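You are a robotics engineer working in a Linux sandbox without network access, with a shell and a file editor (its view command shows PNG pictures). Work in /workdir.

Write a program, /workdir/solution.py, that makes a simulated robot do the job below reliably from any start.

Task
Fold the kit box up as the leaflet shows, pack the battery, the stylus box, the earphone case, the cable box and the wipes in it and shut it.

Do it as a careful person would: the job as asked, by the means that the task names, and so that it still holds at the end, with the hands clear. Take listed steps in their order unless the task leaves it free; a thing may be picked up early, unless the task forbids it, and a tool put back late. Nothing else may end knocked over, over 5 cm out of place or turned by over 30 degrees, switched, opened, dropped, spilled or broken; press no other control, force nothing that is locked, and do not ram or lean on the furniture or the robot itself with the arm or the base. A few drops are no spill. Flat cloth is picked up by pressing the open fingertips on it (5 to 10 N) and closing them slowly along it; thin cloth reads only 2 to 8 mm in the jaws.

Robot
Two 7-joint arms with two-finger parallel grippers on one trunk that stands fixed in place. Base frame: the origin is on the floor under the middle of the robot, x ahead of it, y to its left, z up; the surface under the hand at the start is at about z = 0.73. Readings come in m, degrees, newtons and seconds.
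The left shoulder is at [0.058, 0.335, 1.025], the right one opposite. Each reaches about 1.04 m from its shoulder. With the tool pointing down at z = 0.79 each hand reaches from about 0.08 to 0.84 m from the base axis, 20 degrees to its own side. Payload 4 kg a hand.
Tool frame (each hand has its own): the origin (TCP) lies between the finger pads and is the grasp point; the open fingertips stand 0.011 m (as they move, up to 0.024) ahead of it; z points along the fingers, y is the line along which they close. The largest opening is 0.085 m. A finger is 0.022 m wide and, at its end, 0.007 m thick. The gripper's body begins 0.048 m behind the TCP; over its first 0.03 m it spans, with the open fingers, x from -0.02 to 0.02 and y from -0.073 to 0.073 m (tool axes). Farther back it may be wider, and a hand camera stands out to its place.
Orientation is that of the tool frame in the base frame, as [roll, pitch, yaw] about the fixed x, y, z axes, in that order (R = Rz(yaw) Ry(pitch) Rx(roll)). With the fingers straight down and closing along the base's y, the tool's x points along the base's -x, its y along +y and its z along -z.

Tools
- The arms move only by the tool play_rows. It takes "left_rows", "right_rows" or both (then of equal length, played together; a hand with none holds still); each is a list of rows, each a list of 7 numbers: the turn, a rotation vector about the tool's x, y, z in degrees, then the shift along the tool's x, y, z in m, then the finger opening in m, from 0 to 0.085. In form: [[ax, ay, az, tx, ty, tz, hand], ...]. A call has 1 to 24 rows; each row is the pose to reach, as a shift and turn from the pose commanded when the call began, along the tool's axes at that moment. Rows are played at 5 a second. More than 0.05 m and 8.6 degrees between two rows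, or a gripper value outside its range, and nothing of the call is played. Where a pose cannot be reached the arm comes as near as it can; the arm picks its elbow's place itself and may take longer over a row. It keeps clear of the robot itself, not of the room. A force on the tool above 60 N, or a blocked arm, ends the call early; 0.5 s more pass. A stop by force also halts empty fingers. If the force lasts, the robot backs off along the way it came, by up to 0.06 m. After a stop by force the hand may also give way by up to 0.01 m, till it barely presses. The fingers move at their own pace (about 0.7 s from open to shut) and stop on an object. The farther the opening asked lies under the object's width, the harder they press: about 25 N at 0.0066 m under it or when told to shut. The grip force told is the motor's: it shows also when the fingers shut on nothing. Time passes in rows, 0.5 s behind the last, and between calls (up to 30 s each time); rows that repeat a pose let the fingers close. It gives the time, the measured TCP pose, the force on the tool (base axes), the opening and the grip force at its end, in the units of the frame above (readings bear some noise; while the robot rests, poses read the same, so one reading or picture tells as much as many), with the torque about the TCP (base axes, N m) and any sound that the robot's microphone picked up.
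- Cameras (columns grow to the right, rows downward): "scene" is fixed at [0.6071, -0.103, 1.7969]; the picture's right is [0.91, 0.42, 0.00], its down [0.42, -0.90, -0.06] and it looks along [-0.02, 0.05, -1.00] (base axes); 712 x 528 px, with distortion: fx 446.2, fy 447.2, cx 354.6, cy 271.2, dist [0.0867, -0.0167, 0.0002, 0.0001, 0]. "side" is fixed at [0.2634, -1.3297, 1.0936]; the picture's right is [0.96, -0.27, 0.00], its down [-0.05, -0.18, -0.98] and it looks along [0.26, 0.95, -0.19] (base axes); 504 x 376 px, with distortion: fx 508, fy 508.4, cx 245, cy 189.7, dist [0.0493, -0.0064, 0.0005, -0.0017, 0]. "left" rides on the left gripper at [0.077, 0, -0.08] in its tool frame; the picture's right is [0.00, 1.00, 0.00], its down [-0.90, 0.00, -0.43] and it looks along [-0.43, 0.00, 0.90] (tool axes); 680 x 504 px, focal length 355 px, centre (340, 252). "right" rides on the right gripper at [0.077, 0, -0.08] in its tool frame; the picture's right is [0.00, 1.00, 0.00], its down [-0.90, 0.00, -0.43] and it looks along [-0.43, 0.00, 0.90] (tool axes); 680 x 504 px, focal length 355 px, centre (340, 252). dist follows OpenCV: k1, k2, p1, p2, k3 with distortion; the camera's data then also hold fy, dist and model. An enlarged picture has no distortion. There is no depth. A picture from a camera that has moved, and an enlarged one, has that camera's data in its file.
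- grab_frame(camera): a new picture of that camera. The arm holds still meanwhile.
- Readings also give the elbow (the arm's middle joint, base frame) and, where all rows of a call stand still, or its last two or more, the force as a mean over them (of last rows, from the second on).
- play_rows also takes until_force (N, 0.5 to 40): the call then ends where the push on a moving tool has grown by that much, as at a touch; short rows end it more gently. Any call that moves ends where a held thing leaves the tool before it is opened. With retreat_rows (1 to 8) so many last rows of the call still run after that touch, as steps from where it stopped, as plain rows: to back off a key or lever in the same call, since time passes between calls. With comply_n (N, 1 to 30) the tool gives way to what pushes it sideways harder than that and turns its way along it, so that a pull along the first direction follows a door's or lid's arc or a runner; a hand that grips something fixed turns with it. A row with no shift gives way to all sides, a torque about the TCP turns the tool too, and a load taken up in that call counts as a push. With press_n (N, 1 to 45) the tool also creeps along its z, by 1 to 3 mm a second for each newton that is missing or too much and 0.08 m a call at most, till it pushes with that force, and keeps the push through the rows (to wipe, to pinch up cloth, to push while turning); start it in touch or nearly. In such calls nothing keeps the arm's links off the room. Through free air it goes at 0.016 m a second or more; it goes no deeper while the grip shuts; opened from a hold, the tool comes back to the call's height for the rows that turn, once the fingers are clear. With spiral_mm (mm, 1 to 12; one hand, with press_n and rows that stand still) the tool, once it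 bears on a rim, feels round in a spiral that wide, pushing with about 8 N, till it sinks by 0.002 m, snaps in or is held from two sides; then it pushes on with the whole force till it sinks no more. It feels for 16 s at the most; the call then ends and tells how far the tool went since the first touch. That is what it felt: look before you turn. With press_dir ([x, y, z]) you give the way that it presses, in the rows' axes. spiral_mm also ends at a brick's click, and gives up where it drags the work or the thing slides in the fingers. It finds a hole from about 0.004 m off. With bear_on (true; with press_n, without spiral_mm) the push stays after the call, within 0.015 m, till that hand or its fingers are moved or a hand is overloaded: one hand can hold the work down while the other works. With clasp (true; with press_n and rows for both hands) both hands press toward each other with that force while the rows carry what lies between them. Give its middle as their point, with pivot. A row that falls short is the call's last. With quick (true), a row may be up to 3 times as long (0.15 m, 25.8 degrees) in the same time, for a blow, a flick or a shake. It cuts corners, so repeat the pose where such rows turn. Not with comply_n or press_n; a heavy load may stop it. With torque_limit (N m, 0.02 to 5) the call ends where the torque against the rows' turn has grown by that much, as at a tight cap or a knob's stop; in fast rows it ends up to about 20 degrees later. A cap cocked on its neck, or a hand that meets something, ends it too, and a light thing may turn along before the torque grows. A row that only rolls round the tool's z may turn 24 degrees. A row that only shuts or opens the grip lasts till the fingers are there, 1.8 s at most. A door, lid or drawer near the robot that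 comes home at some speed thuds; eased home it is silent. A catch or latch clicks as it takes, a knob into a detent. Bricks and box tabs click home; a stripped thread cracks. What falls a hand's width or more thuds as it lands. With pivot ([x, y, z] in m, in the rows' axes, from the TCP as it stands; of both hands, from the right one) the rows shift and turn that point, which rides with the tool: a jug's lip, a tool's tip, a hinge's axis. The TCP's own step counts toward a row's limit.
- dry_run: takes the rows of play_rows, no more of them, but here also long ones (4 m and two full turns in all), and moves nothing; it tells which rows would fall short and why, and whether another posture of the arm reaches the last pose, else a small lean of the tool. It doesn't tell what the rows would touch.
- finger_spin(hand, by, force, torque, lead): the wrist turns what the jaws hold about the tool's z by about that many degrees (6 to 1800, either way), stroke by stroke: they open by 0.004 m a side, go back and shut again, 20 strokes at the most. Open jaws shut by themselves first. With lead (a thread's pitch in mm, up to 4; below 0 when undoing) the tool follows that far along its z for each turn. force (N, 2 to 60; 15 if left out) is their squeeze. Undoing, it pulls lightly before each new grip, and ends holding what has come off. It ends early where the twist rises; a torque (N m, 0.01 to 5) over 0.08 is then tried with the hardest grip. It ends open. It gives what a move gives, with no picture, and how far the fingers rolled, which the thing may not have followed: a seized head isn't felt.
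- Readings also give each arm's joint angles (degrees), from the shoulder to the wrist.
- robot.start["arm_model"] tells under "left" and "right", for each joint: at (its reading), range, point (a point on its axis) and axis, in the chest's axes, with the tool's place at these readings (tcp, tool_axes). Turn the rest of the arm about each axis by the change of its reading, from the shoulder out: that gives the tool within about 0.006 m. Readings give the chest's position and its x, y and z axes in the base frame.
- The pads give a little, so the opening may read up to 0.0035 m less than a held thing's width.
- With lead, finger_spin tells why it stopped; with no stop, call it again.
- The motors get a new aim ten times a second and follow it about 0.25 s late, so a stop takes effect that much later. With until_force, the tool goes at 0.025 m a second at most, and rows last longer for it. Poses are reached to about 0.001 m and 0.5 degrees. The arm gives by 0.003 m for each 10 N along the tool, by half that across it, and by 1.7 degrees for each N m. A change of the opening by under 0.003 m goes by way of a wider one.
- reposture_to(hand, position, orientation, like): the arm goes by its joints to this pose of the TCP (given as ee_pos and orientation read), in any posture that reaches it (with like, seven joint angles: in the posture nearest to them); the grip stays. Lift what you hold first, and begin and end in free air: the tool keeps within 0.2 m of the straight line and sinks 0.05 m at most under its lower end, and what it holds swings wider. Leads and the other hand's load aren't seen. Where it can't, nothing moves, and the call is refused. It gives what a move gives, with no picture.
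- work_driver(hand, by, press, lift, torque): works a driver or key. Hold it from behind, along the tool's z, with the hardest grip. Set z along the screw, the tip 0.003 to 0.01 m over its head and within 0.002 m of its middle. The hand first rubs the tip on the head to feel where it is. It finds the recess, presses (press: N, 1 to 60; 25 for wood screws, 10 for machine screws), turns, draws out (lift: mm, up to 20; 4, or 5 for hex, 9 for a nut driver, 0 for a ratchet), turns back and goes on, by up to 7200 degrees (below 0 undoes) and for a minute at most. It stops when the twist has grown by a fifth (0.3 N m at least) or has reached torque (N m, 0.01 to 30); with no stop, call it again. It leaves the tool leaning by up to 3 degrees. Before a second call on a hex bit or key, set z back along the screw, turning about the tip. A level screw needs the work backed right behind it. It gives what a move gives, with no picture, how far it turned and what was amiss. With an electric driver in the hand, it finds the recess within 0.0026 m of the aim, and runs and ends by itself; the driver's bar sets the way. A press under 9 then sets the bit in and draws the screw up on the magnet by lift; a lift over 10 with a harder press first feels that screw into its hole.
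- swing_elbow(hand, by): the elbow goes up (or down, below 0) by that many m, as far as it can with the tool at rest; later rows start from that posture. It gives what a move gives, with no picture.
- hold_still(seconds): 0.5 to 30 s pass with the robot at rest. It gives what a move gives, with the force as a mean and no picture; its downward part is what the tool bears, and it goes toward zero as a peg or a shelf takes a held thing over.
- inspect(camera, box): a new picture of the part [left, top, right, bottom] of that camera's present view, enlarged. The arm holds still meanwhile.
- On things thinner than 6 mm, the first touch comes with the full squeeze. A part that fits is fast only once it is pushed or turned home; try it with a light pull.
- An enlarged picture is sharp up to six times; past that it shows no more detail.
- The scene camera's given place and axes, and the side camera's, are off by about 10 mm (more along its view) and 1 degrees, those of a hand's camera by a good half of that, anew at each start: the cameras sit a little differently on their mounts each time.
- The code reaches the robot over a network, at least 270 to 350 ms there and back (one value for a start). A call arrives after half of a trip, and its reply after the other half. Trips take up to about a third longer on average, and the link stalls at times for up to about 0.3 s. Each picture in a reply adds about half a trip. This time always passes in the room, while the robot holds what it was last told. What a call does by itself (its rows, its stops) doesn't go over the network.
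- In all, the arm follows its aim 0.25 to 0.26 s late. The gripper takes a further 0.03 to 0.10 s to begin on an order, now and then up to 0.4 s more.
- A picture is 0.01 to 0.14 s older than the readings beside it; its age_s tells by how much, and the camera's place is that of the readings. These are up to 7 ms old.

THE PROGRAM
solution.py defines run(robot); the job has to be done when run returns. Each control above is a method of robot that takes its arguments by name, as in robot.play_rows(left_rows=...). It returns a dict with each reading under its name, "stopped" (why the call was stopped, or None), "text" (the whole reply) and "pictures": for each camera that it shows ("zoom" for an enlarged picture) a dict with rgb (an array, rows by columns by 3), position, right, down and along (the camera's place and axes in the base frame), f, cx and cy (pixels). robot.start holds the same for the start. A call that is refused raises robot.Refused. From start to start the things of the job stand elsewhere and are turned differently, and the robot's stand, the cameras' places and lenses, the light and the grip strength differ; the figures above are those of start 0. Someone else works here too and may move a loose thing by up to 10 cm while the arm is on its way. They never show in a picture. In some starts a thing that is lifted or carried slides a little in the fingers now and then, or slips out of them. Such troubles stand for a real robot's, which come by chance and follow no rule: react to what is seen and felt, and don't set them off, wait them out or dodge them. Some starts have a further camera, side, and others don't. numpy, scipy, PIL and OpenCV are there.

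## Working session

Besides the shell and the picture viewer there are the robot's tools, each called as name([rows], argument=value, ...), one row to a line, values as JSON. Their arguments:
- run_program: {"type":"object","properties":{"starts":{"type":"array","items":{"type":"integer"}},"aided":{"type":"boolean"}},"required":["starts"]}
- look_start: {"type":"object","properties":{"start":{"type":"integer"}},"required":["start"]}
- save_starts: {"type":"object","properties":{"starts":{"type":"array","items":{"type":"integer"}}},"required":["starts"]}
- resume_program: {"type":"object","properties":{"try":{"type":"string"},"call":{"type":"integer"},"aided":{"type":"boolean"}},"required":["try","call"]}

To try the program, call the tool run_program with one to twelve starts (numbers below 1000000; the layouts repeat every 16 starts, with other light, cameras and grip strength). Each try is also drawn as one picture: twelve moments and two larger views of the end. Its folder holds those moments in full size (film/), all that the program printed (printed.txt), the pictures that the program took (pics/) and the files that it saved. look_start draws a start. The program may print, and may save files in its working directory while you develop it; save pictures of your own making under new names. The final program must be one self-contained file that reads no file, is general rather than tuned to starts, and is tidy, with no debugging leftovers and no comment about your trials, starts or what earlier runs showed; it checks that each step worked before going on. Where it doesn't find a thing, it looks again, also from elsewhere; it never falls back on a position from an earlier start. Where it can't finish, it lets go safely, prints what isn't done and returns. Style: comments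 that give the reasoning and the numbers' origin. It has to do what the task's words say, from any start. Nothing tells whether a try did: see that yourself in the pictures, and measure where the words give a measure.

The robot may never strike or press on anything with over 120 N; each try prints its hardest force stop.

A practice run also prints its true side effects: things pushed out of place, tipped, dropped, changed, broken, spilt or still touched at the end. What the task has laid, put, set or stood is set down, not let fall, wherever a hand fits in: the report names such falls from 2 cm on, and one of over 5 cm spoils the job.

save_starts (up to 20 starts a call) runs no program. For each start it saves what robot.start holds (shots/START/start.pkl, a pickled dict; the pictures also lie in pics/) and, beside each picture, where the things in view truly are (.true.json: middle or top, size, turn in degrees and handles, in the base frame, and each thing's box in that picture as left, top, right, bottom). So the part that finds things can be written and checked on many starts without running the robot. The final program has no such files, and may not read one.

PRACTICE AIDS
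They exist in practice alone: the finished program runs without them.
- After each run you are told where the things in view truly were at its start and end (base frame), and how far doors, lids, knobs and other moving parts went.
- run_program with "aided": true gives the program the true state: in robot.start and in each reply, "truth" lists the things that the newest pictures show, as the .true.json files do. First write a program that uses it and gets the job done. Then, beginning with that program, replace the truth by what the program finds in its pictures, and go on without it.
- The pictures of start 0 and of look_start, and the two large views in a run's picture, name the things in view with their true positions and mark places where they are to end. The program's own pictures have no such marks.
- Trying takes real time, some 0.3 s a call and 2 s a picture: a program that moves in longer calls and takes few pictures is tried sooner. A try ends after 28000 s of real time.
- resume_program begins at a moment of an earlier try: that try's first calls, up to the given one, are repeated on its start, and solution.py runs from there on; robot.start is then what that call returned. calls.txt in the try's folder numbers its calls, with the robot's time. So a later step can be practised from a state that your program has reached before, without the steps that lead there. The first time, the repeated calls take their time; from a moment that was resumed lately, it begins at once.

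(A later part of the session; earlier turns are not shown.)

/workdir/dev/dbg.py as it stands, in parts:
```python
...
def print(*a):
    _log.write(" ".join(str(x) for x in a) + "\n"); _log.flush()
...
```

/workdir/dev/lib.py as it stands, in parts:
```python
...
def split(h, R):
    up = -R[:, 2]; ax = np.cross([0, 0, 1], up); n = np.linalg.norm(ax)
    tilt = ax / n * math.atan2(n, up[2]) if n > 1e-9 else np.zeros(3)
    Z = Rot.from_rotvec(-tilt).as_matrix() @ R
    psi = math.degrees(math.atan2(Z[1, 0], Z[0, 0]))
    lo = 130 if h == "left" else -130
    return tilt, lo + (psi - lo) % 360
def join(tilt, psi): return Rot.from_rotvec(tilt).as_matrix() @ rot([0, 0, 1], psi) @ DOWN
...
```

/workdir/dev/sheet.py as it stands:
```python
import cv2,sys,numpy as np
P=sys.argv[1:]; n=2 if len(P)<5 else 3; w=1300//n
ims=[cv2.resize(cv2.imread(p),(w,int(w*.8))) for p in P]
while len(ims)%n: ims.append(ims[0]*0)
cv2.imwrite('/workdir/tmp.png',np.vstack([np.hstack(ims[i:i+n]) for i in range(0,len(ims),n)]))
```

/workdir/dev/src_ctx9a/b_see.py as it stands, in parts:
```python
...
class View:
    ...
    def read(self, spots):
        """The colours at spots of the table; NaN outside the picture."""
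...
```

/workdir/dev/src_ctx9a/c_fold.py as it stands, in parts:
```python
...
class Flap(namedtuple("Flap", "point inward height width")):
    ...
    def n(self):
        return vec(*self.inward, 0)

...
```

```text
truly, at the start (base frame, m): kit box middle [0.402, -0.209, 0.731], turned -166.0 degrees; battery middle [0.549, 0.173, 0.739], turned -103.0 degrees; kit box inside top [0.403, -0.211, 0.733], turned -166.0 degrees; stylus box middle [0.253, 0.014, 0.738], turned -166.0 degrees; earphone case middle [0.331, 0.02, 0.739], turned 11.0 degrees; cable box middle [0.418, 0.169, 0.739], turned -90.0 degrees; wipes middle [0.529, 0.039, 0.738], turned 27.0 degrees; castor body middle [0.424, 0.268, 0.757], turned -90.0 degrees; body rest middle [0.43, 0.268, 0.745], turned -90.0 degrees; kit box back wall middle [0.426, -0.306, 0.731], turned to -0.0 degrees (shut 90.0, open 0.0); kit box left back ear middle [0.561, -0.271, 0.731], turned to 0.0 degrees (shut 90.0, open 0.0); kit box left front ear middle [0.512, -0.077, 0.731], turned to -0.0 degrees (shut 90.0, open 0.0); kit box left side middle [0.537, -0.175, 0.731], turned to 0.0 degrees (shut 90.0, open 0.0); grey castor wheel middle [0.283, 0.208, 0.739], turned -90.0 degrees; kit box lid middle [0.449, -0.397, 0.731], turned to 0.0 degrees (shut 90.0, open 0.0); kit box left lid wing middle [0.575, -0.368, 0.731], turned to 0.0 degrees (shut 90.0, open 0.0)
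truly, at the end (base frame, m): kit box middle [0.458, -0.174, 0.731], turned -178.0 degrees; battery middle [0.405, -0.206, 0.742], turned -88.0 degrees; kit box inside top [0.458, -0.176, 0.733], turned -178.0 degrees; stylus box middle [0.51, -0.213, 0.741], turned -88.0 degrees; earphone case middle [0.394, -0.152, 0.742], turned 2.0 degrees; cable box middle [0.52, -0.158, 0.742], turned -177.0 degrees; wipes middle [0.457, -0.154, 0.741], turned 2.0 degrees; kit box wall top middle [0.455, -0.101, 0.777], turned to 88.8 degrees (shut 90.0, open 0.0); kit box front wall middle [0.455, -0.097, 0.754], turned to 89.3 degrees (shut 90.0, open 0.0); kit box inner wall middle [0.455, -0.105, 0.755], turned to 90.3 degrees (shut 90.0, open 0.0); kit box lid flap middle [0.456, -0.109, 0.756], turned to 86.9 degrees (shut 90.0, open 0.0); kit box left front ear middle [0.543, -0.097, 0.754], turned to 89.6 degrees (shut 90.0, open 0.0); kit box right front ear middle [0.367, -0.104, 0.754], turned to 89.6 degrees (shut 90.0, open 0.0); kit box lid middle [0.458, -0.181, 0.775], turned to 92.8 degrees (shut 90.0, open 0.0); kit box left lid wing middle [0.568, -0.174, 0.758], turned to 95.9 degrees (shut 90.0, open 0.0); kit box right lid wing middle [0.348, -0.182, 0.758], turned to 95.1 degrees (shut 90.0, open 0.0)
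truly, parts that move: kit box back wall turns from 90 (shut) to 0 (open) degrees: -0 at the start, -0.2 to 90.8 on the way, 88.1 at the end; kit box left back ear turns from 90 (shut) to 0 (open) degrees: 0 at the start, -29.6 to 172 on the way, 90.9 at the end; kit box left front ear turns from 90 (shut) to 0 (open) degrees: -0 at the start, -29.7 to 172 on the way, 89.6 at the end; kit box left side turns from 90 (shut) to 0 (open) degrees: 0 at the start, 0 to 147.8 on the way, 89.5 at the end; kit box lid turns from 90 (shut) to 0 (open) degrees: 0 at the start, -2.2 to 92.8 on the way, 92.8 at the end; kit box left lid wing turns from 90 (shut) to 0 (open) degrees: 0 at the start, 0 to 172 on the way, 95.9 at the end; kit box right lid wing turns from 90 (shut) to 0 (open) degrees: 0 at the start, 0 to 172 on the way, 95.1 at the end; kit box lid flap turns from 90 (shut) to 0 (open) degrees: 0 at the start, 0 to 121.9 on the way, 86.9 at the end

start 228: the program ran to its end; ended at 547 s after 279 calls; force stops 0; side effects: none; picture: runs/052_start228/film.png
truly, at the start (base frame, m): kit box middle [0.476, -0.128, 0.731], turned -178.0 degrees; battery middle [0.321, 0.089, 0.739], turned -101.0 degrees; kit box inside top [0.476, -0.129, 0.733], turned -178.0 degrees; stylus box middle [0.265, 0.197, 0.738], turned 5.0 degrees; earphone case middle [0.513, 0.198, 0.739], turned -53.0 degrees; cable box middle [0.487, 0.111, 0.739], turned 155.0 degrees; wipes middle [0.584, 0.116, 0.738], turned 141.0 degrees; castor body middle [0.474, 0.317, 0.757], turned -90.0 degrees; body rest middle [0.48, 0.318, 0.745], turned -90.0 degrees; kit box left side middle [0.615, -0.123, 0.731], turned to 0.0 degrees (shut 90.0, open 0.0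); castor stem middle [0.333, 0.415, 0.758], turned -90.0 degrees; grey castor wheel middle [0.333, 0.342, 0.739], turned -90.0 degrees; kit box front wall middle [0.472, -0.029, 0.731], turned to -0.0 degrees (shut 90.0, open 0.0); grey castor wheel middle [0.333, 0.258, 0.739], turned -90.0 degrees; kit box left front ear middle [0.611, -0.021, 0.731], turned to -0.0 degrees (shut 90.0, open 0.0); kit box wall top middle [0.471, -0.003, 0.731], turned to -0.0 degrees (shut 90.0, open 0.0)
truly, at the end (base frame, m): kit box middle [0.458, -0.073, 0.731], turned -178.0 degrees; battery middle [0.405, -0.109, 0.742], turned -87.0 degrees; kit box inside top [0.458, -0.074, 0.733], turned -178.0 degrees; stylus box middle [0.509, -0.113, 0.741], turned -88.0 degrees; earphone case middle [0.392, -0.05, 0.742], turned 1.0 degrees; cable box middle [0.521, -0.054, 0.742], turned -177.0 degrees; wipes middle [0.459, -0.043, 0.741], turned -178.0 degrees; kit box wall top middle [0.454, 0.001, 0.776], turned to 91.0 degrees (shut 90.0, open 0.0); kit box front wall middle [0.454, 0.004, 0.754], turned to 89.3 degrees (shut 90.0, open 0.0); kit box inner wall middle [0.455, -0.003, 0.754], turned to 88.1 degrees (shut 90.0, open 0.0); kit box lid flap middle [0.455, -0.007, 0.752], turned to 85.2 degrees (shut 90.0, open 0.0); kit box right front ear middle [0.367, -0.003, 0.754], turned to 89.6 degrees (shut 90.0, open 0.0); kit box left front ear middle [0.542, 0.004, 0.754], turned to 89.6 degrees (shut 90.0, open 0.0); kit box lid middle [0.458, -0.079, 0.773], turned to 94.6 degrees (shut 90.0, open 0.0); kit box right lid wing middle [0.347, -0.082, 0.756], turned to 95.6 degrees (shut 90.0, open 0.0); kit box left lid wing middle [0.568, -0.072, 0.756], turned to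 95.9 degrees (shut 90.0, open 0.0)
truly, parts that move: kit box left side turns from 90 (shut) to 0 (open) degrees: 0 at the start, 0 to 147 on the way, 89.5 at the end; kit box front wall turns from 90 (shut) to 0 (open) degrees: -0 at the start, -0.1 to 92.9 on the way, 89.3 at the end; kit box left front ear turns from 90 (shut) to 0 (open) degrees: -0 at the start, -27.9 to 172 on the way, 89.6 at the end; kit box wall top turns from 90 (shut) to 0 (open) degrees: -0 at the start, -0.6 to 93.8 on the way, 91 at the end; kit box lid flap turns from 90 (shut) to 0 (open) degrees: 0 at the start, 0 to 121.1 on the way, 85.2 at the end; kit box right lid wing turns from 90 (shut) to 0 (open) degrees: 0 at the start, 0 to 172 on the way, 95.6 at the end; kit box inner wall turns from 90 (shut) to 0 (open) degrees: 0 at the start, -2 to 126.5 on the way, 88.1 at the end; kit box lid turns from 90 (shut) to 0 (open) degrees: 0 at the start, -2.2 to 94.6 on the way, 94.6 at the end

start 229: the program ran to its end; ended at 582 s after 279 calls; force stops 0; side effects: none; picture: runs/052_start229/film.png
truly, at the start (base frame, m): kit box middle [0.458, -0.152, 0.731], turned -156.0 degrees; battery middle [0.457, 0.101, 0.739], turned -179.0 degrees; kit box inside top [0.458, -0.153, 0.733], turned -156.0 degrees; stylus box middle [0.35, 0.128, 0.738], turned -120.0 degrees; earphone case middle [0.618, 0.137, 0.739], turned 122.0 degrees; cable box middle [0.539, 0.171, 0.739], turned -169.0 degrees; wipes middle [0.463, 0.225, 0.738], turned -110.0 degrees; castor body middle [0.524, 0.317, 0.757], turned -90.0 degrees; body rest middle [0.53, 0.318, 0.745], turned -90.0 degrees; grey castor wheel middle [0.383, 0.258, 0.739], turned -90.0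 degrees; grey castor wheel middle [0.383, 0.342, 0.739], turned -90.0 degrees; kit box front wall middle [0.417, -0.061, 0.731], turned to -0.0 degrees (shut 90.0, open 0.0); castor stem middle [0.383, 0.415, 0.758], turned -90.0 degrees; kit box wall top middle [0.406, -0.038, 0.731], turned to -0.0 degrees (shut 90.0, open 0.0); kit box inner wall middle [0.396, -0.015, 0.731], turned to 0.0 degrees (shut 90.0, open 0.0); kit box back wall middle [0.498, -0.242, 0.731], turned to -0.0 degrees (shut 90.0, open 0.0)
truly, at the end (base frame, m): kit box middle [0.48, -0.137, 0.731], turned -178.0 degrees; battery middle [0.429, -0.169, 0.742], turned 92.0 degrees; kit box inside top [0.48, -0.139, 0.733], turned -178.0 degrees; stylus box middle [0.53, -0.177, 0.741], turned -88.0 degrees; earphone case middle [0.417, -0.113, 0.742], turned -178.0 degrees; cable box middle [0.543, -0.119, 0.742], turned -178.0 degrees; wipes middle [0.479, -0.111, 0.741], turned -178.0 degrees; kit box wall top middle [0.478, -0.063, 0.777], turned to 90.4 degrees (shut 90.0, open 0.0); kit box front wall middle [0.478, -0.06, 0.754], turned to 89.3 degrees (shut 90.0, open 0.0); kit box inner wall middle [0.478, -0.067, 0.754], turned to 88.7 degrees (shut 90.0, open 0.0); kit box lid flap middle [0.478, -0.071, 0.752], turned to 86.3 degrees (shut 90.0, open 0.0); kit box left front ear middle [0.566, -0.061, 0.754], turned to 89.6 degrees (shut 90.0, open 0.0); kit box right front ear middle [0.39, -0.066, 0.754], turned to 89.6 degrees (shut 90.0, open 0.0); kit box lid middle [0.48, -0.143, 0.773], turned to 93.6 degrees (shut 90.0, open 0.0); kit box back wall middle [0.483, -0.214, 0.754], turned to 89.0 degrees (shut 90.0, open 0.0); kit box left lid wing middle [0.59, -0.137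, 0.756], turned to 96.1 degrees (shut 90.0, open 0.0)
truly, parts that move: kit box front wall turns from 90 (shut) to 0 (open) degrees: -0 at the start, -0.1 to 92.7 on the way, 89.3 at the end; kit box wall top turns from 90 (shut) to 0 (open) degrees: -0 at the start, -0.8 to 93.8 on the way, 90.4 at the end; kit box inner wall turns from 90 (shut) to 0 (open) degrees: 0 at the start, -1.6 to 127.8 on the way, 88.7 at the end; kit box back wall turns from 90 (shut) to 0 (open) degrees: -0 at the start, -0.2 to 90.7 on the way, 89 at the end; kit box right lid wing turns from 90 (shut) to 0 (open) degrees: 0 at the start, 0 to 172 on the way, 95.7 at the end; kit box lid flap turns from 90 (shut) to 0 (open) degrees: 0 at the start, 0 to 116.2 on the way, 86.3 at the end; kit box lid turns from 90 (shut) to 0 (open) degrees: 0 at the start, -2.2 to 93.6 on the way, 93.6 at the end; kit box left front ear turns from 90 (shut) to 0 (open) degrees: -0 at the start, -27.7 to 172 on the way, 89.6 at the end

start 231: the program ran to its end; ended at 548 s after 279 calls; force stops 0; side effects: none; picture: runs/052_start231/film.png
truly, at the start (base frame, m): kit box middle [0.423, -0.123, 0.731], turned 175.0 degrees; battery middle [0.353, 0.128, 0.739], turned -79.0 degrees; kit box inside top [0.422, -0.125, 0.733], turned 175.0 degrees; stylus box middle [0.347, 0.208, 0.738], turned -82.0 degrees; earphone case middle [0.479, 0.169, 0.739], turned 175.0 degrees; cable box middle [0.476, 0.266, 0.739], turned 133.0 degrees; wipes middle [0.605, 0.241, 0.738], turned -160.0 degrees; castor body middle [0.474, 0.368, 0.757], turned -90.0 degrees; kit box front wall middle [0.43, -0.024, 0.731], turned to -0.0 degrees (shut 90.0, open 0.0); body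 rest middle [0.48, 0.368, 0.745], turned -90.0 degrees; kit box wall top middle [0.433, 0.002, 0.731], turned to -0.0 degrees (shut 90.0, open 0.0); kit box inner wall middle [0.435, 0.027, 0.731], turned to 0.0 degrees (shut 90.0, open 0.0); kit box left front ear middle [0.569, -0.033, 0.731], turned to -0.0 degrees (shut 90.0, open 0.0); kit box left side middle [0.561, -0.134, 0.731], turned to 0.0 degrees (shut 90.0, open 0.0); kit box back wall middle [0.415, -0.222, 0.731], turned to -0.0 degrees (shut 90.0, open 0.0); kit box right front ear middle [0.292, -0.01, 0.731], turned to -0.0 degrees (shut 90.0, open 0.0)
truly, at the end (base frame, m): kit box middle [0.46, -0.078, 0.731], turned -178.0 degrees; battery middle [0.405, -0.111, 0.742], turned -88.0 degrees; kit box inside top [0.46, -0.08, 0.733], turned -178.0 degrees; stylus box middle [0.508, -0.117, 0.741], turned -89.0 degrees; earphone case middle [0.396, -0.056, 0.742], turned -178.0 degrees; cable box middle [0.524, -0.061, 0.742], turned -179.0 degrees; wipes middle [0.459, -0.057, 0.741], turned -178.0 degrees; kit box wall top middle [0.458, -0.005, 0.777], turned to 90.1 degrees (shut 90.0, open 0.0); kit box front wall middle [0.458, -0.002, 0.754], turned to 89.3 degrees (shut 90.0, open 0.0); kit box inner wall middle [0.458, -0.009, 0.754], turned to 89.0 degrees (shut 90.0, open 0.0); kit box lid flap middle [0.458, -0.013, 0.753], turned to 86.1 degrees (shut 90.0, open 0.0); kit box right front ear middle [0.37, -0.007, 0.754], turned to 89.6 degrees (shut 90.0, open 0.0); kit box left front ear middle [0.546, -0.003, 0.754], turned to 89.6 degrees (shut 90.0, open 0.0); kit box lid middle [0.46, -0.085, 0.774], turned to 93.7 degrees (shut 90.0, open 0.0); kit box back wall middle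 [0.462, -0.156, 0.754], turned to 88.2 degrees (shut 90.0, open 0.0); kit box right lid wing middle [0.349, -0.085, 0.757], turned to 95.6 degrees (shut 90.0, open 0.0)
truly, parts that move: kit box front wall turns from 90 (shut) to 0 (open) degrees: -0 at the start, -0.1 to 91.7 on the way, 89.3 at the end; kit box wall top turns from 90 (shut) to 0 (open) degrees: -0 at the start, -0 to 93.8 on the way, 90.1 at the end; kit box inner wall turns from 90 (shut) to 0 (open) degrees: 0 at the start, -2 to 126.2 on the way, 89 at the end; kit box left front ear turns from 90 (shut) to 0 (open) degrees: -0 at the start, -25.8 to 172 on the way, 89.6 at the end; kit box left side turns from 90 (shut) to 0 (open) degrees: 0 at the start, 0 to 146.3 on the way, 89.5 at the end; kit box back wall turns from 90 (shut) to 0 (open) degrees: -0 at the start, -0.2 to 90.9 on the way, 88.2 at the end; kit box right front ear turns from 90 (shut) to 0 (open) degrees: -0 at the start, -28.8 to 172 on the way, 89.6 at the end; kit box lid flap turns from 90 (shut) to 0 (open) degrees: 0 at the start, 0 to 120.4 on the way, 86.1 at the end

start 232: the program ran to its end; ended at 551 s after 279 calls; force stops 0; side effects: none; picture: runs/052_start232/film.png
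truly, at the start (base frame, m): kit box middle [0.446, -0.06, 0.731], turned 170.0 degrees; battery middle [0.392, 0.183, 0.739], turned -96.0 degrees; kit box inside top [0.446, -0.062, 0.733], turned 170.0 degrees; stylus box middle [0.425, 0.287, 0.738], turned 87.0 degrees; earphone case middle [0.537, 0.312, 0.739], turned -11.0 degrees; cable box middle [0.636, 0.257, 0.739], turned -158.0 degrees; wipes middle [0.527, 0.205, 0.738], turned -169.0 degrees; castor body middle [0.524, 0.417, 0.757], turned -90.0 degrees; body rest middle [0.53, 0.418, 0.745], turned -90.0 degrees; kit box front wall middle [0.463, 0.037, 0.731], turned to -0.0 degrees (shut 90.0, open 0.0); kit box back wall middle [0.429, -0.158, 0.731], turned to -0.0 degrees (shut 90.0, open 0.0); leaflet middle [0.777, 0.62, 0.863], turned -90.0 degrees; kit box wall top middle [0.468, 0.063, 0.731], turned to -0.0 degrees (shut 90.0, open 0.0); castor stem middle [0.383, 0.515, 0.758], turned -90.0 degrees; castor axle middle [0.401, 0.596, 0.771], turned -90.0 degrees; kit box left side middle [0.583, -0.085, 0.731], turned to 0.0 degrees (shut 90.0, open 0.0)
truly, at the end (base frame, m): kit box middle [0.48, -0.024, 0.731], turned -179.0 degrees; battery middle [0.427, -0.058, 0.742], turned -89.0 degrees; kit box inside top [0.48, -0.026, 0.733], turned -179.0 degrees; stylus box middle [0.527, -0.066, 0.741], turned 90.0 degrees; earphone case middle [0.417, -0.002, 0.742], turned 0.0 degrees; cable box middle [0.544, -0.008, 0.742], turned -179.0 degrees; wipes middle [0.479, -0.005, 0.741], turned -179.0 degrees; kit box wall top middle [0.479, 0.049, 0.777], turned to 90.4 degrees (shut 90.0, open 0.0); kit box front wall middle [0.479, 0.053, 0.754], turned to 89.3 degrees (shut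 90.0, open 0.0); kit box inner wall middle [0.479, 0.046, 0.754], turned to 88.7 degrees (shut 90.0, open 0.0); kit box lid flap middle [0.479, 0.041, 0.754], turned to 86.1 degrees (shut 90.0, open 0.0); kit box left front ear middle [0.567, 0.051, 0.754], turned to 89.6 degrees (shut 90.0, open 0.0); kit box right front ear middle [0.391, 0.048, 0.754], turned to 89.6 degrees (shut 90.0, open 0.0); kit box lid middle [0.481, -0.031, 0.774], turned to 93.7 degrees (shut 90.0, open 0.0); kit box back wall middle [0.482, -0.101, 0.754], turned to 88.1 degrees (shut 90.0, open 0.0); kit box left lid wing middle [0.591, -0.027, 0.757], turned to 95.8 degrees (shut 90.0, open 0.0)
truly, parts that move: kit box front wall turns from 90 (shut) to 0 (open) degrees: -0 at the start, -0.1 to 91.9 on the way, 89.3 at the end; kit box back wall turns from 90 (shut) to 0 (open) degrees: -0 at the start, -0.2 to 90.8 on the way, 88.1 at the end; kit box wall top turns from 90 (shut) to 0 (open) degrees: -0 at the start, -0 to 93.8 on the way, 90.4 at the end; kit box left side turns from 90 (shut) to 0 (open) degrees: 0 at the start, 0 to 146 on the way, 89.5 at the end; kit box lid flap turns from 90 (shut) to 0 (open) degrees: 0 at the start, 0 to 120.3 on the way, 86.1 at the end; kit box inner wall turns from 90 (shut) to 0 (open) degrees: -0 at the start, -2.6 to 127.3 on the way, 88.7 at the end; kit box lid turns from 90 (shut) to 0 (open) degrees: -0 at the start, -2.3 to 93.7 on the way, 93.7 at the end; kit box left lid wing turns from 90 (shut) to 0 (open) degrees: 0 at the start, 0 to 172 on the way, 95.8 at the end

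start 233: the program ran to its end; ended at 574 s after 290 calls; force stops 0; side effects: none; picture: runs/052_start233/film.png
truly, at the start (base frame, m): kit box middle [0.531, -0.107, 0.731], turned 176.0 degrees; battery middle [0.468, 0.135, 0.739], turned -92.0 degrees; kit box inside top [0.531, -0.109, 0.733], turned 176.0 degrees; stylus box middle [0.417, 0.204, 0.738], turned -93.0 degrees; earphone case middle [0.603, 0.152, 0.739], turned -146.0 degrees; cable box middle [0.536, 0.283, 0.739], turned -73.0 degrees; wipes middle [0.727, 0.13, 0.738], turned 111.0 degrees; castor body middle [0.574, 0.367, 0.757], turned -90.0 degrees; body rest middle [0.58, 0.368, 0.745], turned -90.0 degrees; grey castor wheel middle [0.433, 0.392, 0.739], turned -90.0 degrees; grey castor wheel middle [0.433, 0.308, 0.739], turned -90.0 degrees; castor stem middle [0.433, 0.465, 0.758], turned -90.0 degrees; kit box back wall middle [0.524, -0.206, 0.731], turned to -0.0 degrees (shut 90.0, open 0.0); kit box front wall middle [0.538, -0.008, 0.731], turned to -0.0 degrees (shut 90.0, open 0.0); brake disc middle [0.417, 0.508, 0.752], turned -90.0 degrees; kit box wall top middle [0.539, 0.018, 0.731], turned to -0.0 degrees (shut 90.0, open 0.0)
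truly, at the end (base frame, m): kit box middle [0.528, -0.058, 0.731], turned -180.0 degrees; battery middle [0.476, -0.091, 0.742], turned -90.0 degrees; kit box inside top [0.528, -0.059, 0.733], turned -180.0 degrees; stylus box middle [0.577, -0.099, 0.741], turned -90.0 degrees; earphone case middle [0.467, -0.034, 0.742], turned -180.0 degrees; cable box middle [0.592, -0.04, 0.742], turned 0.0 degrees; wipes middle [0.529, -0.03, 0.741], turned -180.0 degrees; kit box wall top middle [0.528, 0.016, 0.776], turned to 92.0 degrees (shut 90.0, open 0.0); kit box front wall middle [0.528, 0.019, 0.754], turned to 89.4 degrees (shut 90.0, open 0.0); kit box lid flap middle [0.528, 0.008, 0.761], turned to 87.6 degrees (shut 90.0, open 0.0); kit box inner wall middle [0.528, 0.012, 0.754], turned to 87.1 degrees (shut 90.0, open 0.0); kit box left front ear middle [0.616, 0.016, 0.754], turned to 89.6 degrees (shut 90.0, open 0.0); kit box right front ear middle [0.44, 0.015, 0.754], turned to 89.6 degrees (shut 90.0, open 0.0); kit box lid middle [0.528, -0.065, 0.778], turned to 91.7 degrees (shut 90.0, open 0.0); kit box left lid wing middle [0.639, -0.061, 0.761], turned to 96.0 degrees (shut 90.0, open 0.0); kit box right lid wing middle [0.418, -0.063, 0.761], turned to 96.0 degrees (shut 90.0, open 0.0)
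truly, parts that move: kit box back wall turns from 90 (shut) to 0 (open) degrees: -0 at the start, -0.2 to 90.7 on the way, 87.3 at the end; kit box front wall turns from 90 (shut) to 0 (open) degrees: -0 at the start, -0.1 to 90.5 on the way, 89.4 at the end; kit box wall top turns from 90 (shut) to 0 (open) degrees: -0 at the start, -0 to 103.6 on the way, 92 at the end; kit box left side turns from 90 (shut) to 0 (open) degrees: 0 at the start, 0 to 146 on the way, 89.5 at the end; kit box lid flap turns from 90 (shut) to 0 (open) degrees: 0 at the start, 0 to 119.7 on the way, 87.6 at the end; kit box right lid wing turns from 90 (shut) to 0 (open) degrees: 0 at the start, 0 to 172 on the way, 96 at the end; kit box inner wall turns from 90 (shut) to 0 (open) degrees: 0 at the start, -8.1 to 110.1 on the way, 87.1 at the end; kit box lid turns from 90 (shut) to 0 (open) degrees: 0 at the start, -2.3 to 91.7 on the way, 91.7 at the end

start 236: the program ran to its end; ended at 660 s after 333 calls; force stops 0; side effects: none; picture: runs/052_start236/film.png
truly, at the start (base frame, m): kit box middle [0.6, -0.242, 0.731], turned -177.0 degrees; battery middle [0.477, -0.01, 0.739], turned -114.0 degrees; kit box inside top [0.6, -0.243, 0.733], turned -177.0 degrees; stylus box middle [0.503, 0.081, 0.738], turned 108.0 degrees; earphone case middle [0.752, -0.057, 0.739], turned -101.0 degrees; cable box middle [0.63, 0.084, 0.739], turned 135.0 degrees; wipes middle [0.746, 0.072, 0.738], turned 4.0 degrees; grey castor wheel middle [0.483, 0.158, 0.739], turned -90.0 degrees; grey castor wheel middle [0.483, 0.242, 0.739], turned -90.0 degrees; kit box right side middle [0.461, -0.249, 0.731], turned to 0.0 degrees (shut 90.0, open 0.0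); castor stem middle [0.483, 0.315, 0.758], turned -90.0 degrees; kit box right front ear middle [0.456, -0.147, 0.731], turned to -0.0 degrees (shut 90.0, open 0.0); kit box right back ear middle [0.467, -0.348, 0.731], turned to 0.0 degrees (shut 90.0, open 0.0); kit box front wall middle [0.595, -0.142, 0.731], turned to -0.0 degrees (shut 90.0, open 0.0); castor body middle [0.624, 0.218, 0.757], turned -90.0 degrees; brake disc middle [0.467, 0.358, 0.752], turned -90.0 degrees
truly, at the end (base frame, m): kit box middle [0.599, -0.191, 0.731], turned -177.0 degrees; battery middle [0.548, -0.226, 0.742], turned -87.0 degrees; kit box inside top [0.6, -0.193, 0.733], turned -177.0 degrees; stylus box middle [0.654, -0.228, 0.741], turned 93.0 degrees; earphone case middle [0.536, -0.172, 0.742], turned -177.0 degrees; cable box middle [0.662, -0.168, 0.742], turned -177.0 degrees; wipes middle [0.6, -0.167, 0.741], turned 3.0 degrees; kit box wall top middle [0.596, -0.118, 0.777], turned to 81.6 degrees (shut 90.0, open 0.0); kit box lid flap middle [0.596, -0.126, 0.76], turned to 88.7 degrees (shut 90.0, open 0.0); kit box front wall middle [0.595, -0.115, 0.754], turned to 89.4 degrees (shut 90.0, open 0.0); kit box inner wall middle [0.596, -0.122, 0.755], turned to 97.4 degrees (shut 90.0, open 0.0); kit box back wall middle [0.604, -0.269, 0.754], turned to 88.3 degrees (shut 90.0, open 0.0); kit box lid middle [0.6, -0.198, 0.778], turned to 90.9 degrees (shut 90.0, open 0.0); kit box right front ear middle [0.507, -0.123, 0.755], turned to 89.6 degrees (shut 90.0, open 0.0); kit box left front ear middle [0.684, -0.113, 0.754], turned to 89.6 degrees (shut 90.0, open 0.0); kit box left back ear middle [0.695, -0.26, 0.754], turned to 89.5 degrees (shut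 90.0, open 0.0)
truly, parts that move: kit box right side turns from 90 (shut) to 0 (open) degrees: 0 at the start, 0 to 145.3 on the way, 88.9 at the end; kit box right front ear turns from 90 (shut) to 0 (open) degrees: -0 at the start, -23.7 to 172 on the way, 89.6 at the end; kit box right back ear turns from 90 (shut) to 0 (open) degrees: 0 at the start, -23.7 to 172 on the way, 102 at the end; kit box front wall turns from 90 (shut) to 0 (open) degrees: -0 at the start, -0.1 to 93 on the way, 89.4 at the end; kit box right lid wing turns from 90 (shut) to 0 (open) degrees: 0 at the start, -17.2 to 47 on the way, -16.2 at the end; kit box lid flap turns from 90 (shut) to 0 (open) degrees: 0 at the start, 0 to 115.6 on the way, 88.7 at the end; kit box lid turns from 90 (shut) to 0 (open) degrees: 0 at the start, -2.2 to 92.5 on the way, 90.9 at the end; kit box inner wall turns from 90 (shut) to 0 (open) degrees: 0 at the start, -2.4 to 128.5 on the way, 97.4 at the end

start 237: the program ran to its end; ended at 595 s after 285 calls; force stops 0; side effects: none; picture: runs/052_start237/film.png
truly, at the start (base frame, m): kit box middle [0.491, -0.204, 0.731], turned 177.0 degrees; battery middle [0.401, 0.024, 0.739], turned -94.0 degrees; kit box inside top [0.491, -0.206, 0.733], turned 177.0 degrees; stylus box middle [0.466, 0.118, 0.738], turned -75.0 degrees; earphone case middle [0.586, 0.058, 0.739], turned 178.0 degrees; cable box middle [0.67, 0.16, 0.739], turned 68.0 degrees; wipes middle [0.655, 0.033, 0.738], turned -154.0 degrees; kit box back wall middle [0.485, -0.303, 0.731], turned to -0.0 degrees (shut 90.0, open 0.0); kit box left back ear middle [0.624, -0.311, 0.731], turned to 0.0 degrees (shut 90.0, open 0.0); kit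 box lid middle [0.48, -0.397, 0.731], turned to 0.0 degrees (shut 90.0, open 0.0); kit box left lid wing middle [0.608, -0.408, 0.731], turned to 0.0 degrees (shut 90.0, open 0.0); kit box left side middle [0.63, -0.213, 0.731], turned to 0.0 degrees (shut 90.0, open 0.0); kit box lid flap middle [0.474, -0.487, 0.731], turned to 0.0 degrees (shut 90.0, open 0.0); kit box right back ear middle [0.347, -0.294, 0.731], turned to 0.0 degrees (shut 90.0, open 0.0); kit box front wall middle [0.497, -0.105, 0.731], turned to -0.0 degrees (shut 90.0, open 0.0); kit box left front ear middle [0.636, -0.111, 0.731], turned to -0.0 degrees (shut 90.0, open 0.0)
truly, at the end (base frame, m): kit box middle [0.532, -0.159, 0.731], turned -179.0 degrees; battery middle [0.48, -0.195, 0.742], turned -88.0 degrees; kit box inside top [0.532, -0.161, 0.733], turned -179.0 degrees; stylus box middle [0.583, -0.199, 0.741], turned -89.0 degrees; earphone case middle [0.469, -0.135, 0.742], turned -178.0 degrees; cable box middle [0.596, -0.142, 0.742], turned 1.0 degrees; wipes middle [0.532, -0.137, 0.741], turned -178.0 degrees; kit box wall top middle [0.531, -0.085, 0.777], turned to 89.0 degrees (shut 90.0, open 0.0); kit box front wall middle [0.531, -0.082, 0.754], turned to 89.3 degrees (shut 90.0, open 0.0); kit box lid flap middle [0.531, -0.094, 0.758], turned to 87.0 degrees (shut 90.0, open 0.0); kit box inner wall middle [0.531, -0.089, 0.755], turned to 90.1 degrees (shut 90.0, open 0.0); kit box left front ear middle [0.619, -0.084, 0.754], turned to 89.6 degrees (shut 90.0, open 0.0); kit box right front ear middle [0.443, -0.088, 0.754], turned to 89.6 degrees (shut 90.0, open 0.0); kit box lid middle [0.533, -0.166, 0.776], turned to 92.6 degrees (shut 90.0, open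 0.0); kit box back wall middle [0.534, -0.237, 0.754], turned to 87.6 degrees (shut 90.0, open 0.0); kit box right lid wing middle [0.422, -0.165, 0.759], turned to 95.7 degrees (shut 90.0, open 0.0)
truly, parts that move: kit box back wall turns from 90 (shut) to 0 (open) degrees: -0 at the start, -0.1 to 90.9 on the way, 87.6 at the end; kit box left back ear turns from 90 (shut) to 0 (open) degrees: 0 at the start, -23.8 to 172 on the way, 92.3 at the end; kit box lid turns from 90 (shut) to 0 (open) degrees: 0 at the start, -2.5 to 92.6 on the way, 92.6 at the end; kit box left lid wing turns from 90 (shut) to 0 (open) degrees: 0 at the start, 0 to 172 on the way, 94.4 at the end; kit box left side turns from 90 (shut) to 0 (open) degrees: 0 at the start, 0 to 145.5 on the way, 89.5 at the end; kit box lid flap turns from 90 (shut) to 0 (open) degrees: 0 at the start, 0 to 114.7 on the way, 87 at the end; kit box right back ear turns from 90 (shut) to 0 (open) degrees: 0 at the start, -30.2 to 172 on the way, 92.1 at the end; kit box front wall turns from 90 (shut) to 0 (open) degrees: -0 at the start, -0.1 to 91.5 on the way, 89.3 at the end

start 239: the program ran to its end; ended at 482 s after 236 calls; force stops 0; side effects: none; picture: runs/052_start239/film.png
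truly, at the start (base frame, m): kit box middle [0.46, -0.09, 0.731], turned -163.0 degrees; battery middle [0.413, 0.182, 0.739], turned 10.0 degrees; kit box inside top [0.46, -0.092, 0.733], turned -163.0 degrees; stylus box middle [0.34, 0.17, 0.738], turned -162.0 degrees; earphone case middle [0.495, 0.182, 0.739], turned -103.0 degrees; cable box middle [0.587, 0.225, 0.739], turned 173.0 degrees; wipes middle [0.611, 0.13, 0.738], turned -71.0 degrees; kit box back wall middle [0.488, -0.185, 0.731], turned to -0.0 degrees (shut 90.0, open 0.0); kit box left back ear middle [0.621, -0.145, 0.731], turned to 0.0 degrees (shut 90.0, open 0.0); kit box left side middle [0.593, -0.05, 0.731], turned to 0.0 degrees (shut 90.0, open 0.0); castor body middle [0.524, 0.368, 0.757], turned -90.0 degrees; kit box lid middle [0.515, -0.275, 0.731], turned to 0.0 degrees (shut 90.0, open 0.0); kit box left lid wing middle [0.64, -0.241, 0.731], turned to 0.0 degrees (shut 90.0, open 0.0); grey castor wheel middle [0.383, 0.308, 0.739], turned -90.0 degrees; body rest middle [0.53, 0.368, 0.745], turned -90.0 degrees; kit box front wall middle [0.431, 0.005, 0.731], turned to -0.0 degrees (shut 90.0, open 0.0)
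truly, at the end (base frame, m): kit box middle [0.482, -0.057, 0.731], turned -179.0 degrees; battery middle [0.426, -0.091, 0.742], turned 90.0 degrees; kit box inside top [0.482, -0.059, 0.733], turned -179.0 degrees; stylus box middle [0.531, -0.096, 0.741], turned -89.0 degrees; earphone case middle [0.411, 0.055, 0.756], turned -164.0 degrees; cable box middle [0.587, 0.225, 0.739], turned 173.0 degrees; wipes middle [0.611, 0.13, 0.738], turned -71.0 degrees; castor body middle [0.524, 0.368, 0.757], turned -90.0 degrees; body rest middle [0.53, 0.368, 0.745], turned -90.0 degrees; kit box lid flap middle [0.488, -0.279, 0.864], turned to 65.1 degrees (shut 90.0, open 0.0); grey castor wheel middle [0.383, 0.308, 0.739], turned -90.0 degrees; grey castor wheel middle [0.383, 0.392, 0.739], turned -90.0 degrees; castor stem middle [0.383, 0.465, 0.758], turned -90.0 degrees; kit box right lid wing middle [0.376, -0.221, 0.818], turned to 96.2 degrees (shut 90.0, open 0.0); brake disc middle [0.367, 0.508, 0.752], turned -90.0 degrees; castor axle middle [0.401, 0.546, 0.771], turned -90.0 degrees
truly, parts that move: kit box back wall turns from 90 (shut) to 0 (open) degrees: -0 at the start, -0.2 to 88.7 on the way, 37.4 at the end; kit box left back ear turns from 90 (shut) to 0 (open) degrees: 0 at the start, -28.3 to 172 on the way, 99.6 at the end; kit box left side turns from 90 (shut) to 0 (open) degrees: 0 at the start, 0 to 147.4 on the way, 89.5 at the end; kit box lid turns from 90 (shut) to 0 (open) degrees: 0 at the start, -2.1 to 9.2 on the way, 0.2 at the end; kit box left lid wing turns from 90 (shut) to 0 (open) degrees: 0 at the start, 0 to 172 on the way, 96.1 at the end; kit box front wall turns from 90 (shut) to 0 (open) degrees: -0 at the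 start, -0.1 to 91.5 on the way, 89.3 at the end; kit box right lid wing turns from 90 (shut) to 0 (open) degrees: 0 at the start, 0 to 172 on the way, 96.2 at the end; kit box lid flap turns from 90 (shut) to 0 (open) degrees: 0 at the start, 0 to 123.9 on the way, 65.1 at the end
```

```bash
cd /workdir; sed -n '/^both r/,/== pack/p' runs/052_start236/log.txt | cut -c1-130; echo; sed -n '/plan earphone/,$p' runs/052_start239/log.txt | cut -c1-130 | head -40; grep -h "stands" runs/052_*/log.txt runs/043_*/log.txt | awk '{print $3}' | sort | uniq -c | tr '\n' ' '; ls runs/052_start236/pics | grep png | sed -n '20,50p' | tr '\n' ' '; ls runs/052_start239/pics | grep png | tail -12 | tr '\n' ' '
```

```text
both r [65.6 73.8  9.1] F [-0.8 -1.6  0.3] w9.3  t211
    l [-63.8  73.4  14.2] F [ 0.9  0.6 -0.5] w9.4  t211
on r [65.6 73.3 49. ] F [-0.3 -1.  17.6] w0.1  t218
    l [-64.3  72.9  14.4] F [1.2 0.9 0.2] w9.4  t218
SOUND click, click
top r [65.1 71.9 44.9] F [ 6.   7.3 39.2] w0.1  t221
    l [-64.7  73.1   9.4] F [ 1.9 -3.8  3.3] w9.5  t221
top r [65.2 71.5 44.1] F [-0.7  6.8 48.9] w0.1  t223
    l [-65.   72.8   6.8] F [ 0.   0.2 10.4] w9.5  t223
== square up the box t226
== crease the lid's flaps t236
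  # measure 153.77 0.00 1.71 -0.66 -0.05
pin l [ -47.4 -182.6    2.5] F [ 0.2 -2.7 12.5] w0.1  t244
half r [ 153.4 -199.2   -0.2] F [14.4  1.3  8.2] w0.1  t248
edge r [ 153.1 -199.1   -0.2] F [16.3 -0.4  6.5] w0.1  t249
arc r [ 138.9 -200.    29.6] F [9.5 1.6 5.2] w0.1  t252
crease r [  96.5 -199.4    5. ] F [ 3.1  1.4 11.6] w0.1  t258
  # stands 0.00
  # measure 279.70 0.00 2.12 -0.67 -0.39
pin l [  45.  -181.2    2.5] F [ 0.8 -2.3 13.3] w0.1  t276
half r [-153.9 -199.9   -0.2] F [-11.7  -1.4   9.1] w0.1  t279
edge r [-153.3 -200.1   -0.2] F [-15.1   1.1   5.3] w0.1  t281
arc r [-142.7 -200.8   27.1] F [-10.1  -0.3   3.3] w0.1  t284
crease r [-103.3 -203.6    2.6] F [ 0.1 -1.1  9.2] w0.1  t289
  # stands 0.00
  # measure 148.16 0.08 10.35 -1.00 2.94
pin l [ -11.  -173.1    2.4] F [-0.3 -0.8 15.2] w0.1  t309
half r [   0.3 -307.1   -0.2] F [  0.9 -12.4   8.7] w0.1  t313
edge r [   0.4 -306.7   -0.2] F [ -1.9 -15.2  10.5] w0.1  t315
arc r [   0.3 -288.1   32.7] F [ 1.2 -8.7  6.3] w0.1  t318
crease r [   1.5 -264.9   24.5] F [-0.7 -4.4  0.2] w0.1  t323
  # stands 0.00
== raise the back wall t328
  # measure 341.03 0.10 0.22 -1.82 -0.07
pin l [-41.   -0.4   1.7] F [ 2.6 -2.1 13.9] w0.1  t341
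pinch r [ 109.3 -210.1   17. ] F [-2.5  0.3 -0.2] w3.1  t344
lifted r [ 109.7 -126.4  121. ] F [-3.3  0.7 -4.2] w3.1  t347
back r [  2.3 -73.1 170.5] F [-0.  -0.8 -0.1] w0.5  t359
== pack the things t368

  # plan earphone case left -13.74 -88.84 0
  # find 0.74 68.90 0.00
grip l [ 20.  237.9   4.9] F [-0.3  0.4 -0.2] w41.9  t445
  # aim 19.69 238.07
STOP stopped in row 10 (left hand): the held thing left the tool; the commanded pose is now the measured one
  # find 0.42 35.88 0.00
  # find 0.85 72.47 0.00
  # find 0.80 42.82 0.00
  # find 0.30 4.36 0.00
  # find 0.97 62.37 0.00
  # find 0.79 96.08 0.00
  # find 0.64 9.23 0.16
  # find 0.35 56.28 0.00
  # find 0.85 73.58 0.00
  # find 0.80 42.37 0.00
  # find 0.30 4.34 0.00
  # find 0.97 62.39 0.00
  # find 0.78 96.10 0.00
  # find 0.62 7.31 0.15
  # find 0.36 50.02 0.00
Stopped: the earphone case cannot be found. Not done: pack the things, shut the lid.
    140 0.00       1 0.01       4 1.00 082_zoom.png 083_left.png 084_right.png 087_zoom.png 088_left.png 089_right.png 102_left.png 134_zoom.png 135_left.png 136_right.png 148_right.png 153_zoom.png 154_left.png 155_right.png 167_right.png 172_zoom.png 173_left.png 174_right.png 185_right.png 191_zoom.png 192_left.png 193_right.png 214_zoom.png 215_zoom.png 216_left.png 217_right.png 220_right.png 226_right.png 231_right.png 234_right.png 240_right.png 243_left.png 248_left.png 251_left.png 259_left.png 262_zoom.png 264_left.png 266_left.png 268_left.png 271_zoom.png 274_left.png 276_left.png 278_left.png 
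```

```bash
cd /workdir/runs; ls 052_start239/pics | grep png | tail -16 | tr '\n' ' '; python3 /workdir/dev/sheet.py 052_start236/pics/{153_zoom,155_right,167_right,172_zoom}.png 052_start237/pics/$(ls 052_start237/pics | grep right.png | sed -n '12p') 052_start236/film/$(ls 052_start236/film | tail -1)
```

```text
221_left.png 228_left.png 233_left.png 236_left.png 243_left.png 248_left.png 251_left.png 259_left.png 262_zoom.png 264_left.png 266_left.png 268_left.png 271_zoom.png 274_left.png 276_left.png 278_left.png 
```

View /workdir/tmp.png

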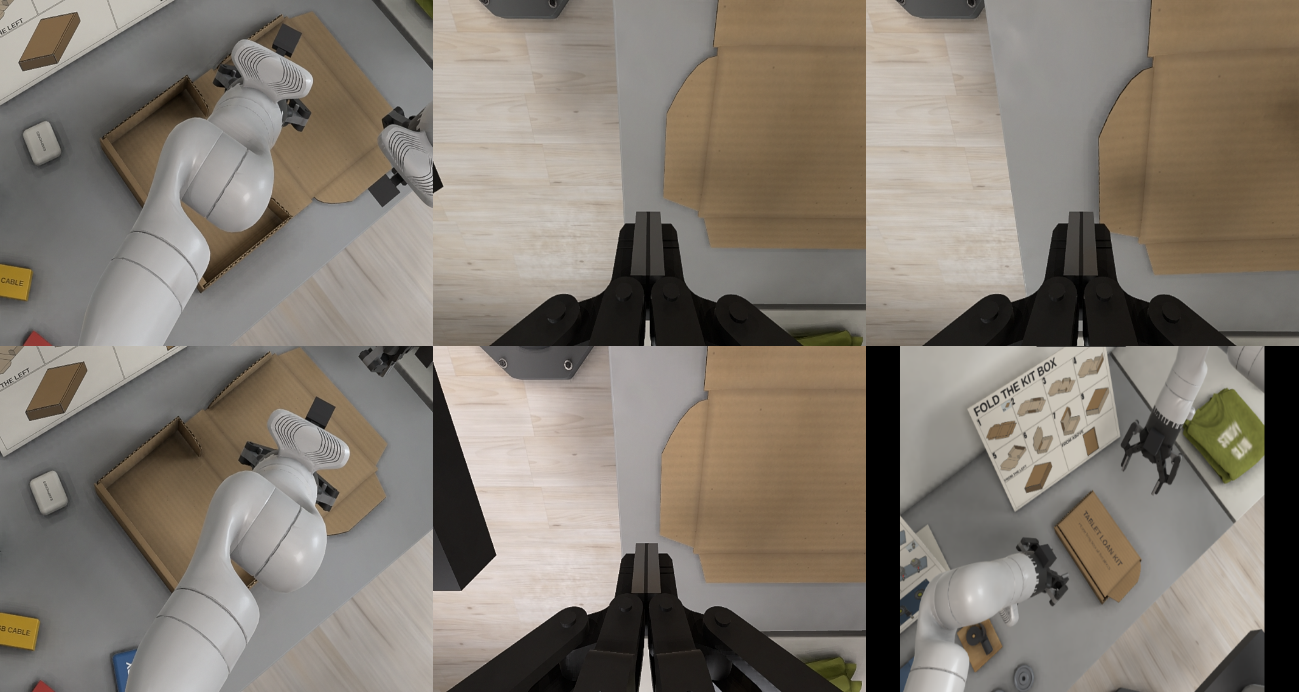

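```bash
cd /workdir; python3 - <<'EOF'
import glob,re
for d in sorted(glob.glob('runs/04[23]_*')+glob.glob('runs/052_*')):
    s=open(d+'/log.txt').read()
    out=[]
    for m in re.finditer(r'pin . \[[^\]]*\] F \[([^\]]*)\].*\n(?:(?!pin).*\n)*?(?:arc . \[([^\]]*)\] F \[([^\]]*)\].*\n)(?:.*\n)*?crease . \[([^\]]*)\].*\n(?:.*\n)*?.*stands (\S+)',s):
        p=[float(x) for x in m[2].split()]; c=[float(x) for x in m[4].split()]
        k=1 if abs(p[0])<30 else 0
        out.append('%6.1f %4.1f %4.1f%s'%(p[k],p[2],c[2],'!' if float(m[5])>.3 else ' '))
    print(d[5:].replace('start',''),'|'.join(out))
EOF
python3 dev/sheet.py runs/052_start239/pics/{251_left,259_left,262_zoom,266_left}.png
```

```text
042_109  145.6 38.4 17.4 |-149.2 35.8 16.3 | 154.2 40.0 27.7 | 138.2 30.7  4.8 |-140.8 28.6  4.5 |-290.7 31.1 22.4 
042_122 -146.6 37.4 17.2 | 144.7 38.8 18.6 | 155.9 38.7 28.2 | 138.3 30.8  5.0 |-142.4 27.3  4.3 |-289.2 31.7 22.9 
042_124 -148.3 36.3 17.9 | 146.1 38.1 18.8 | 157.2 39.8 29.2 | 139.4 30.0  4.9 |-142.4 26.7  4.1 |-288.6 32.0 22.6 
042_138 -149.0 36.1 17.0 | 145.5 38.4 19.6 | 156.1 39.2 29.4 | 137.0 30.9  4.9 |-137.7 30.6  4.7 |-288.7 32.2 23.5 
042_19 -148.2 35.9 16.3 | 146.5 37.7 16.7 | 155.4 39.0 28.5 | 137.9 31.2  4.5 |-134.8 26.0  2.4!|-135.6 27.3  3.9 |-289.1 31.6 23.1 
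042_20 -147.2 37.1 16.7 | 146.2 38.4 17.8 | 155.7 39.1 26.7 | 137.5 31.3  4.8 |-142.3 27.2  4.1 |-290.7 31.1 22.2 
042_21 -146.4 37.1 18.2 | 144.2 39.4 18.6 | 156.7 37.8 26.4 | 139.0 30.2  4.8 |-141.3 27.6  4.6 |-289.2 32.5 20.5 
042_22 -146.7 38.0 17.1 | 144.1 39.3 17.4 | 155.8 41.1 30.6 | 139.2 30.1  4.6 |-142.2 27.3  4.3 |-289.7 31.2 19.4 
042_23 -148.5 35.9 16.4 | 146.6 37.8 17.4 | 155.7 38.7 27.8 | 137.4 31.3  4.3 |-142.8 26.8  4.2 |-290.9 30.8 22.4 
042_24  144.8 38.3 17.9 |-146.7 38.0 17.2 | 153.6 40.4 30.2 | 137.9 31.3  4.9 |-139.7 28.7  4.7 |-291.3 30.6 23.8 
042_27 -148.4 36.3 16.8 | 145.8 38.1 17.3 | 156.0 38.9 29.2 | 138.1 30.7  4.6 |-142.1 28.0  4.3 |-291.1 30.1 21.7 
042_28 -147.4 37.1 16.9 | 144.7 38.9 18.7 | 155.2 40.0 31.9 | 139.4 29.7  4.9 |-140.3 28.5  4.4 |-283.0 27.6 30.1 
043_208 -146.6 37.2 17.7 | 145.7 38.7 18.3 | 155.7 39.2 28.4 | 137.9 31.1  4.7 |-141.6 27.8  4.3 |-290.0 31.6 21.8 
043_209 -150.0 35.2 17.5 | 145.5 38.7 18.3 | 156.7 38.6 29.6 | 139.6 29.9  4.8 |-141.1 28.2  4.3 |-289.1 31.9 22.7 
043_210 -149.7 35.1 16.8 | 144.4 38.8 16.7 | 155.6 38.9 29.6 
043_211 -152.1 33.0 16.8 | 144.2 39.3 16.5 | 156.8 38.5 27.5 | 137.2 31.6  4.2 |-134.2 25.5  2.1!|-137.0 26.7  4.0 |-289.6 31.7 22.1 
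043_214 -146.2 38.2 18.2 | 145.9 38.2 19.0 | 155.1 39.3 27.7 | 137.4 31.2  4.4 |-142.7 26.9  4.1 |-291.1 30.7 21.5 
043_217 -146.4 37.4 16.8 | 146.4 38.0 17.3 | 155.7 39.6 28.4 | 138.1 30.7  4.8 |-141.8 27.6  4.6 |-289.7 31.7 20.9 
043_218 -149.8 35.5 17.0 | 145.7 38.5 18.9 | 155.1 39.2 27.9 | 138.7 30.0  4.8 |-141.3 27.6  4.3 |-290.8 31.0 23.4 
043_219 -150.7 34.3 17.1 | 144.2 39.2 18.0 | 154.7 39.4 29.3 | 136.8 31.0  4.8 |-143.2 26.3  4.5 |-293.7 28.8 23.1 
043_220 -146.9 36.6 17.3 | 145.7 38.7 18.6 | 155.4 39.2 29.4 | 138.9 30.0  4.7 |-139.3 27.8  4.0 |-289.7 31.9 22.6 
043_221  146.4 37.9 18.6 |-148.1 36.7 18.5 | 155.5 39.3 30.7 | 139.4 29.7  4.9 |-143.0 26.4  3.8 |-290.2 31.4 23.7 
043_222  145.5 38.7 17.3 |-145.7 38.6 17.6 | 154.6 40.0 26.9 | 138.2 30.6  5.0 |-142.3 27.3  4.4 |-287.8 32.5 22.7 
043_223  145.7 38.4 17.0 |-150.2 35.1 16.7 | 155.7 39.5 31.3 | 138.5 30.4  4.8 |-143.4 25.8  3.9 |-289.7 31.6 21.9 
052_224 -146.0 38.0 17.6 | 146.6 37.7 17.9 | 157.6 38.1 30.0 | 139.2 29.9  4.8 |-140.5 28.3  4.3 |-288.9 31.8 22.8 
052_225 -147.3 37.0 17.6 | 145.0 38.4 17.9 | 154.2 40.6 27.9 | 138.4 30.3  4.8 |-141.7 27.3  4.6 |-288.7 32.4 23.6 
052_226 -142.7 34.2 12.0!|-144.8 34.4 18.0 | 145.4 38.4 17.7 | 153.9 38.5 28.3 | 129.9 25.7  2.3!| 137.1 31.2  4.9 |-131.5 26.8  3.6 |-289.4 31.7 22.4 
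052_227 -151.7 32.8 17.1 | 145.1 38.8 17.4 | 155.3 39.3 29.9 | 137.7 31.1  4.6 |-133.2 26.9  2.2!|-137.9 26.1  4.0 |-288.0 32.7 21.8 
052_228 -149.9 35.1 17.0 | 144.8 39.3 17.2 | 156.1 38.3 28.5 | 138.1 30.9  4.6 |-143.1 26.1  3.8 |-290.5 31.1 21.5 
052_229 -149.0 35.6 16.9 | 145.7 38.3 17.8 | 155.9 38.6 29.0 | 137.6 30.9  4.4 |-143.0 26.7  4.1 |-290.5 31.3 23.1 
052_231 -148.9 35.9 17.1 | 145.6 38.2 17.6 | 154.4 38.9 29.1 | 138.2 30.6  4.6 |-143.1 26.7  4.1 |-290.1 31.3 22.7 
052_232  145.9 38.2 17.4 |-147.7 36.8 17.5 | 154.9 39.4 30.1 | 137.8 30.8  4.5 |-142.7 26.6  4.6 |-291.1 30.7 23.2 
052_233 -148.4 37.0 17.2 | 144.8 38.7 17.7 | 158.3 38.8 28.9 | 139.4 29.6  4.5 |-142.4 27.0  4.1 |-288.8 31.8 21.5 
052_236 -147.1 36.9 18.8 | 146.6 37.6 19.8 | 154.6 40.4 28.4 | 138.9 29.6  5.0 |-142.7 27.1  2.6 |-288.1 32.7 24.5 
052_237  144.9 38.2 17.5 |-146.8 37.5 17.2 | 156.1 38.7 28.3 | 137.4 30.8  4.8 |-142.3 27.1  4.6 |-289.9 31.2 22.5 
052_239  146.3 38.2 17.9 |-147.0 37.2 18.0 | 154.9 39.5 29.7 | 137.9 30.7  4.7 |-143.1 26.7  3.9 |-293.6 28.8 21.0 
```

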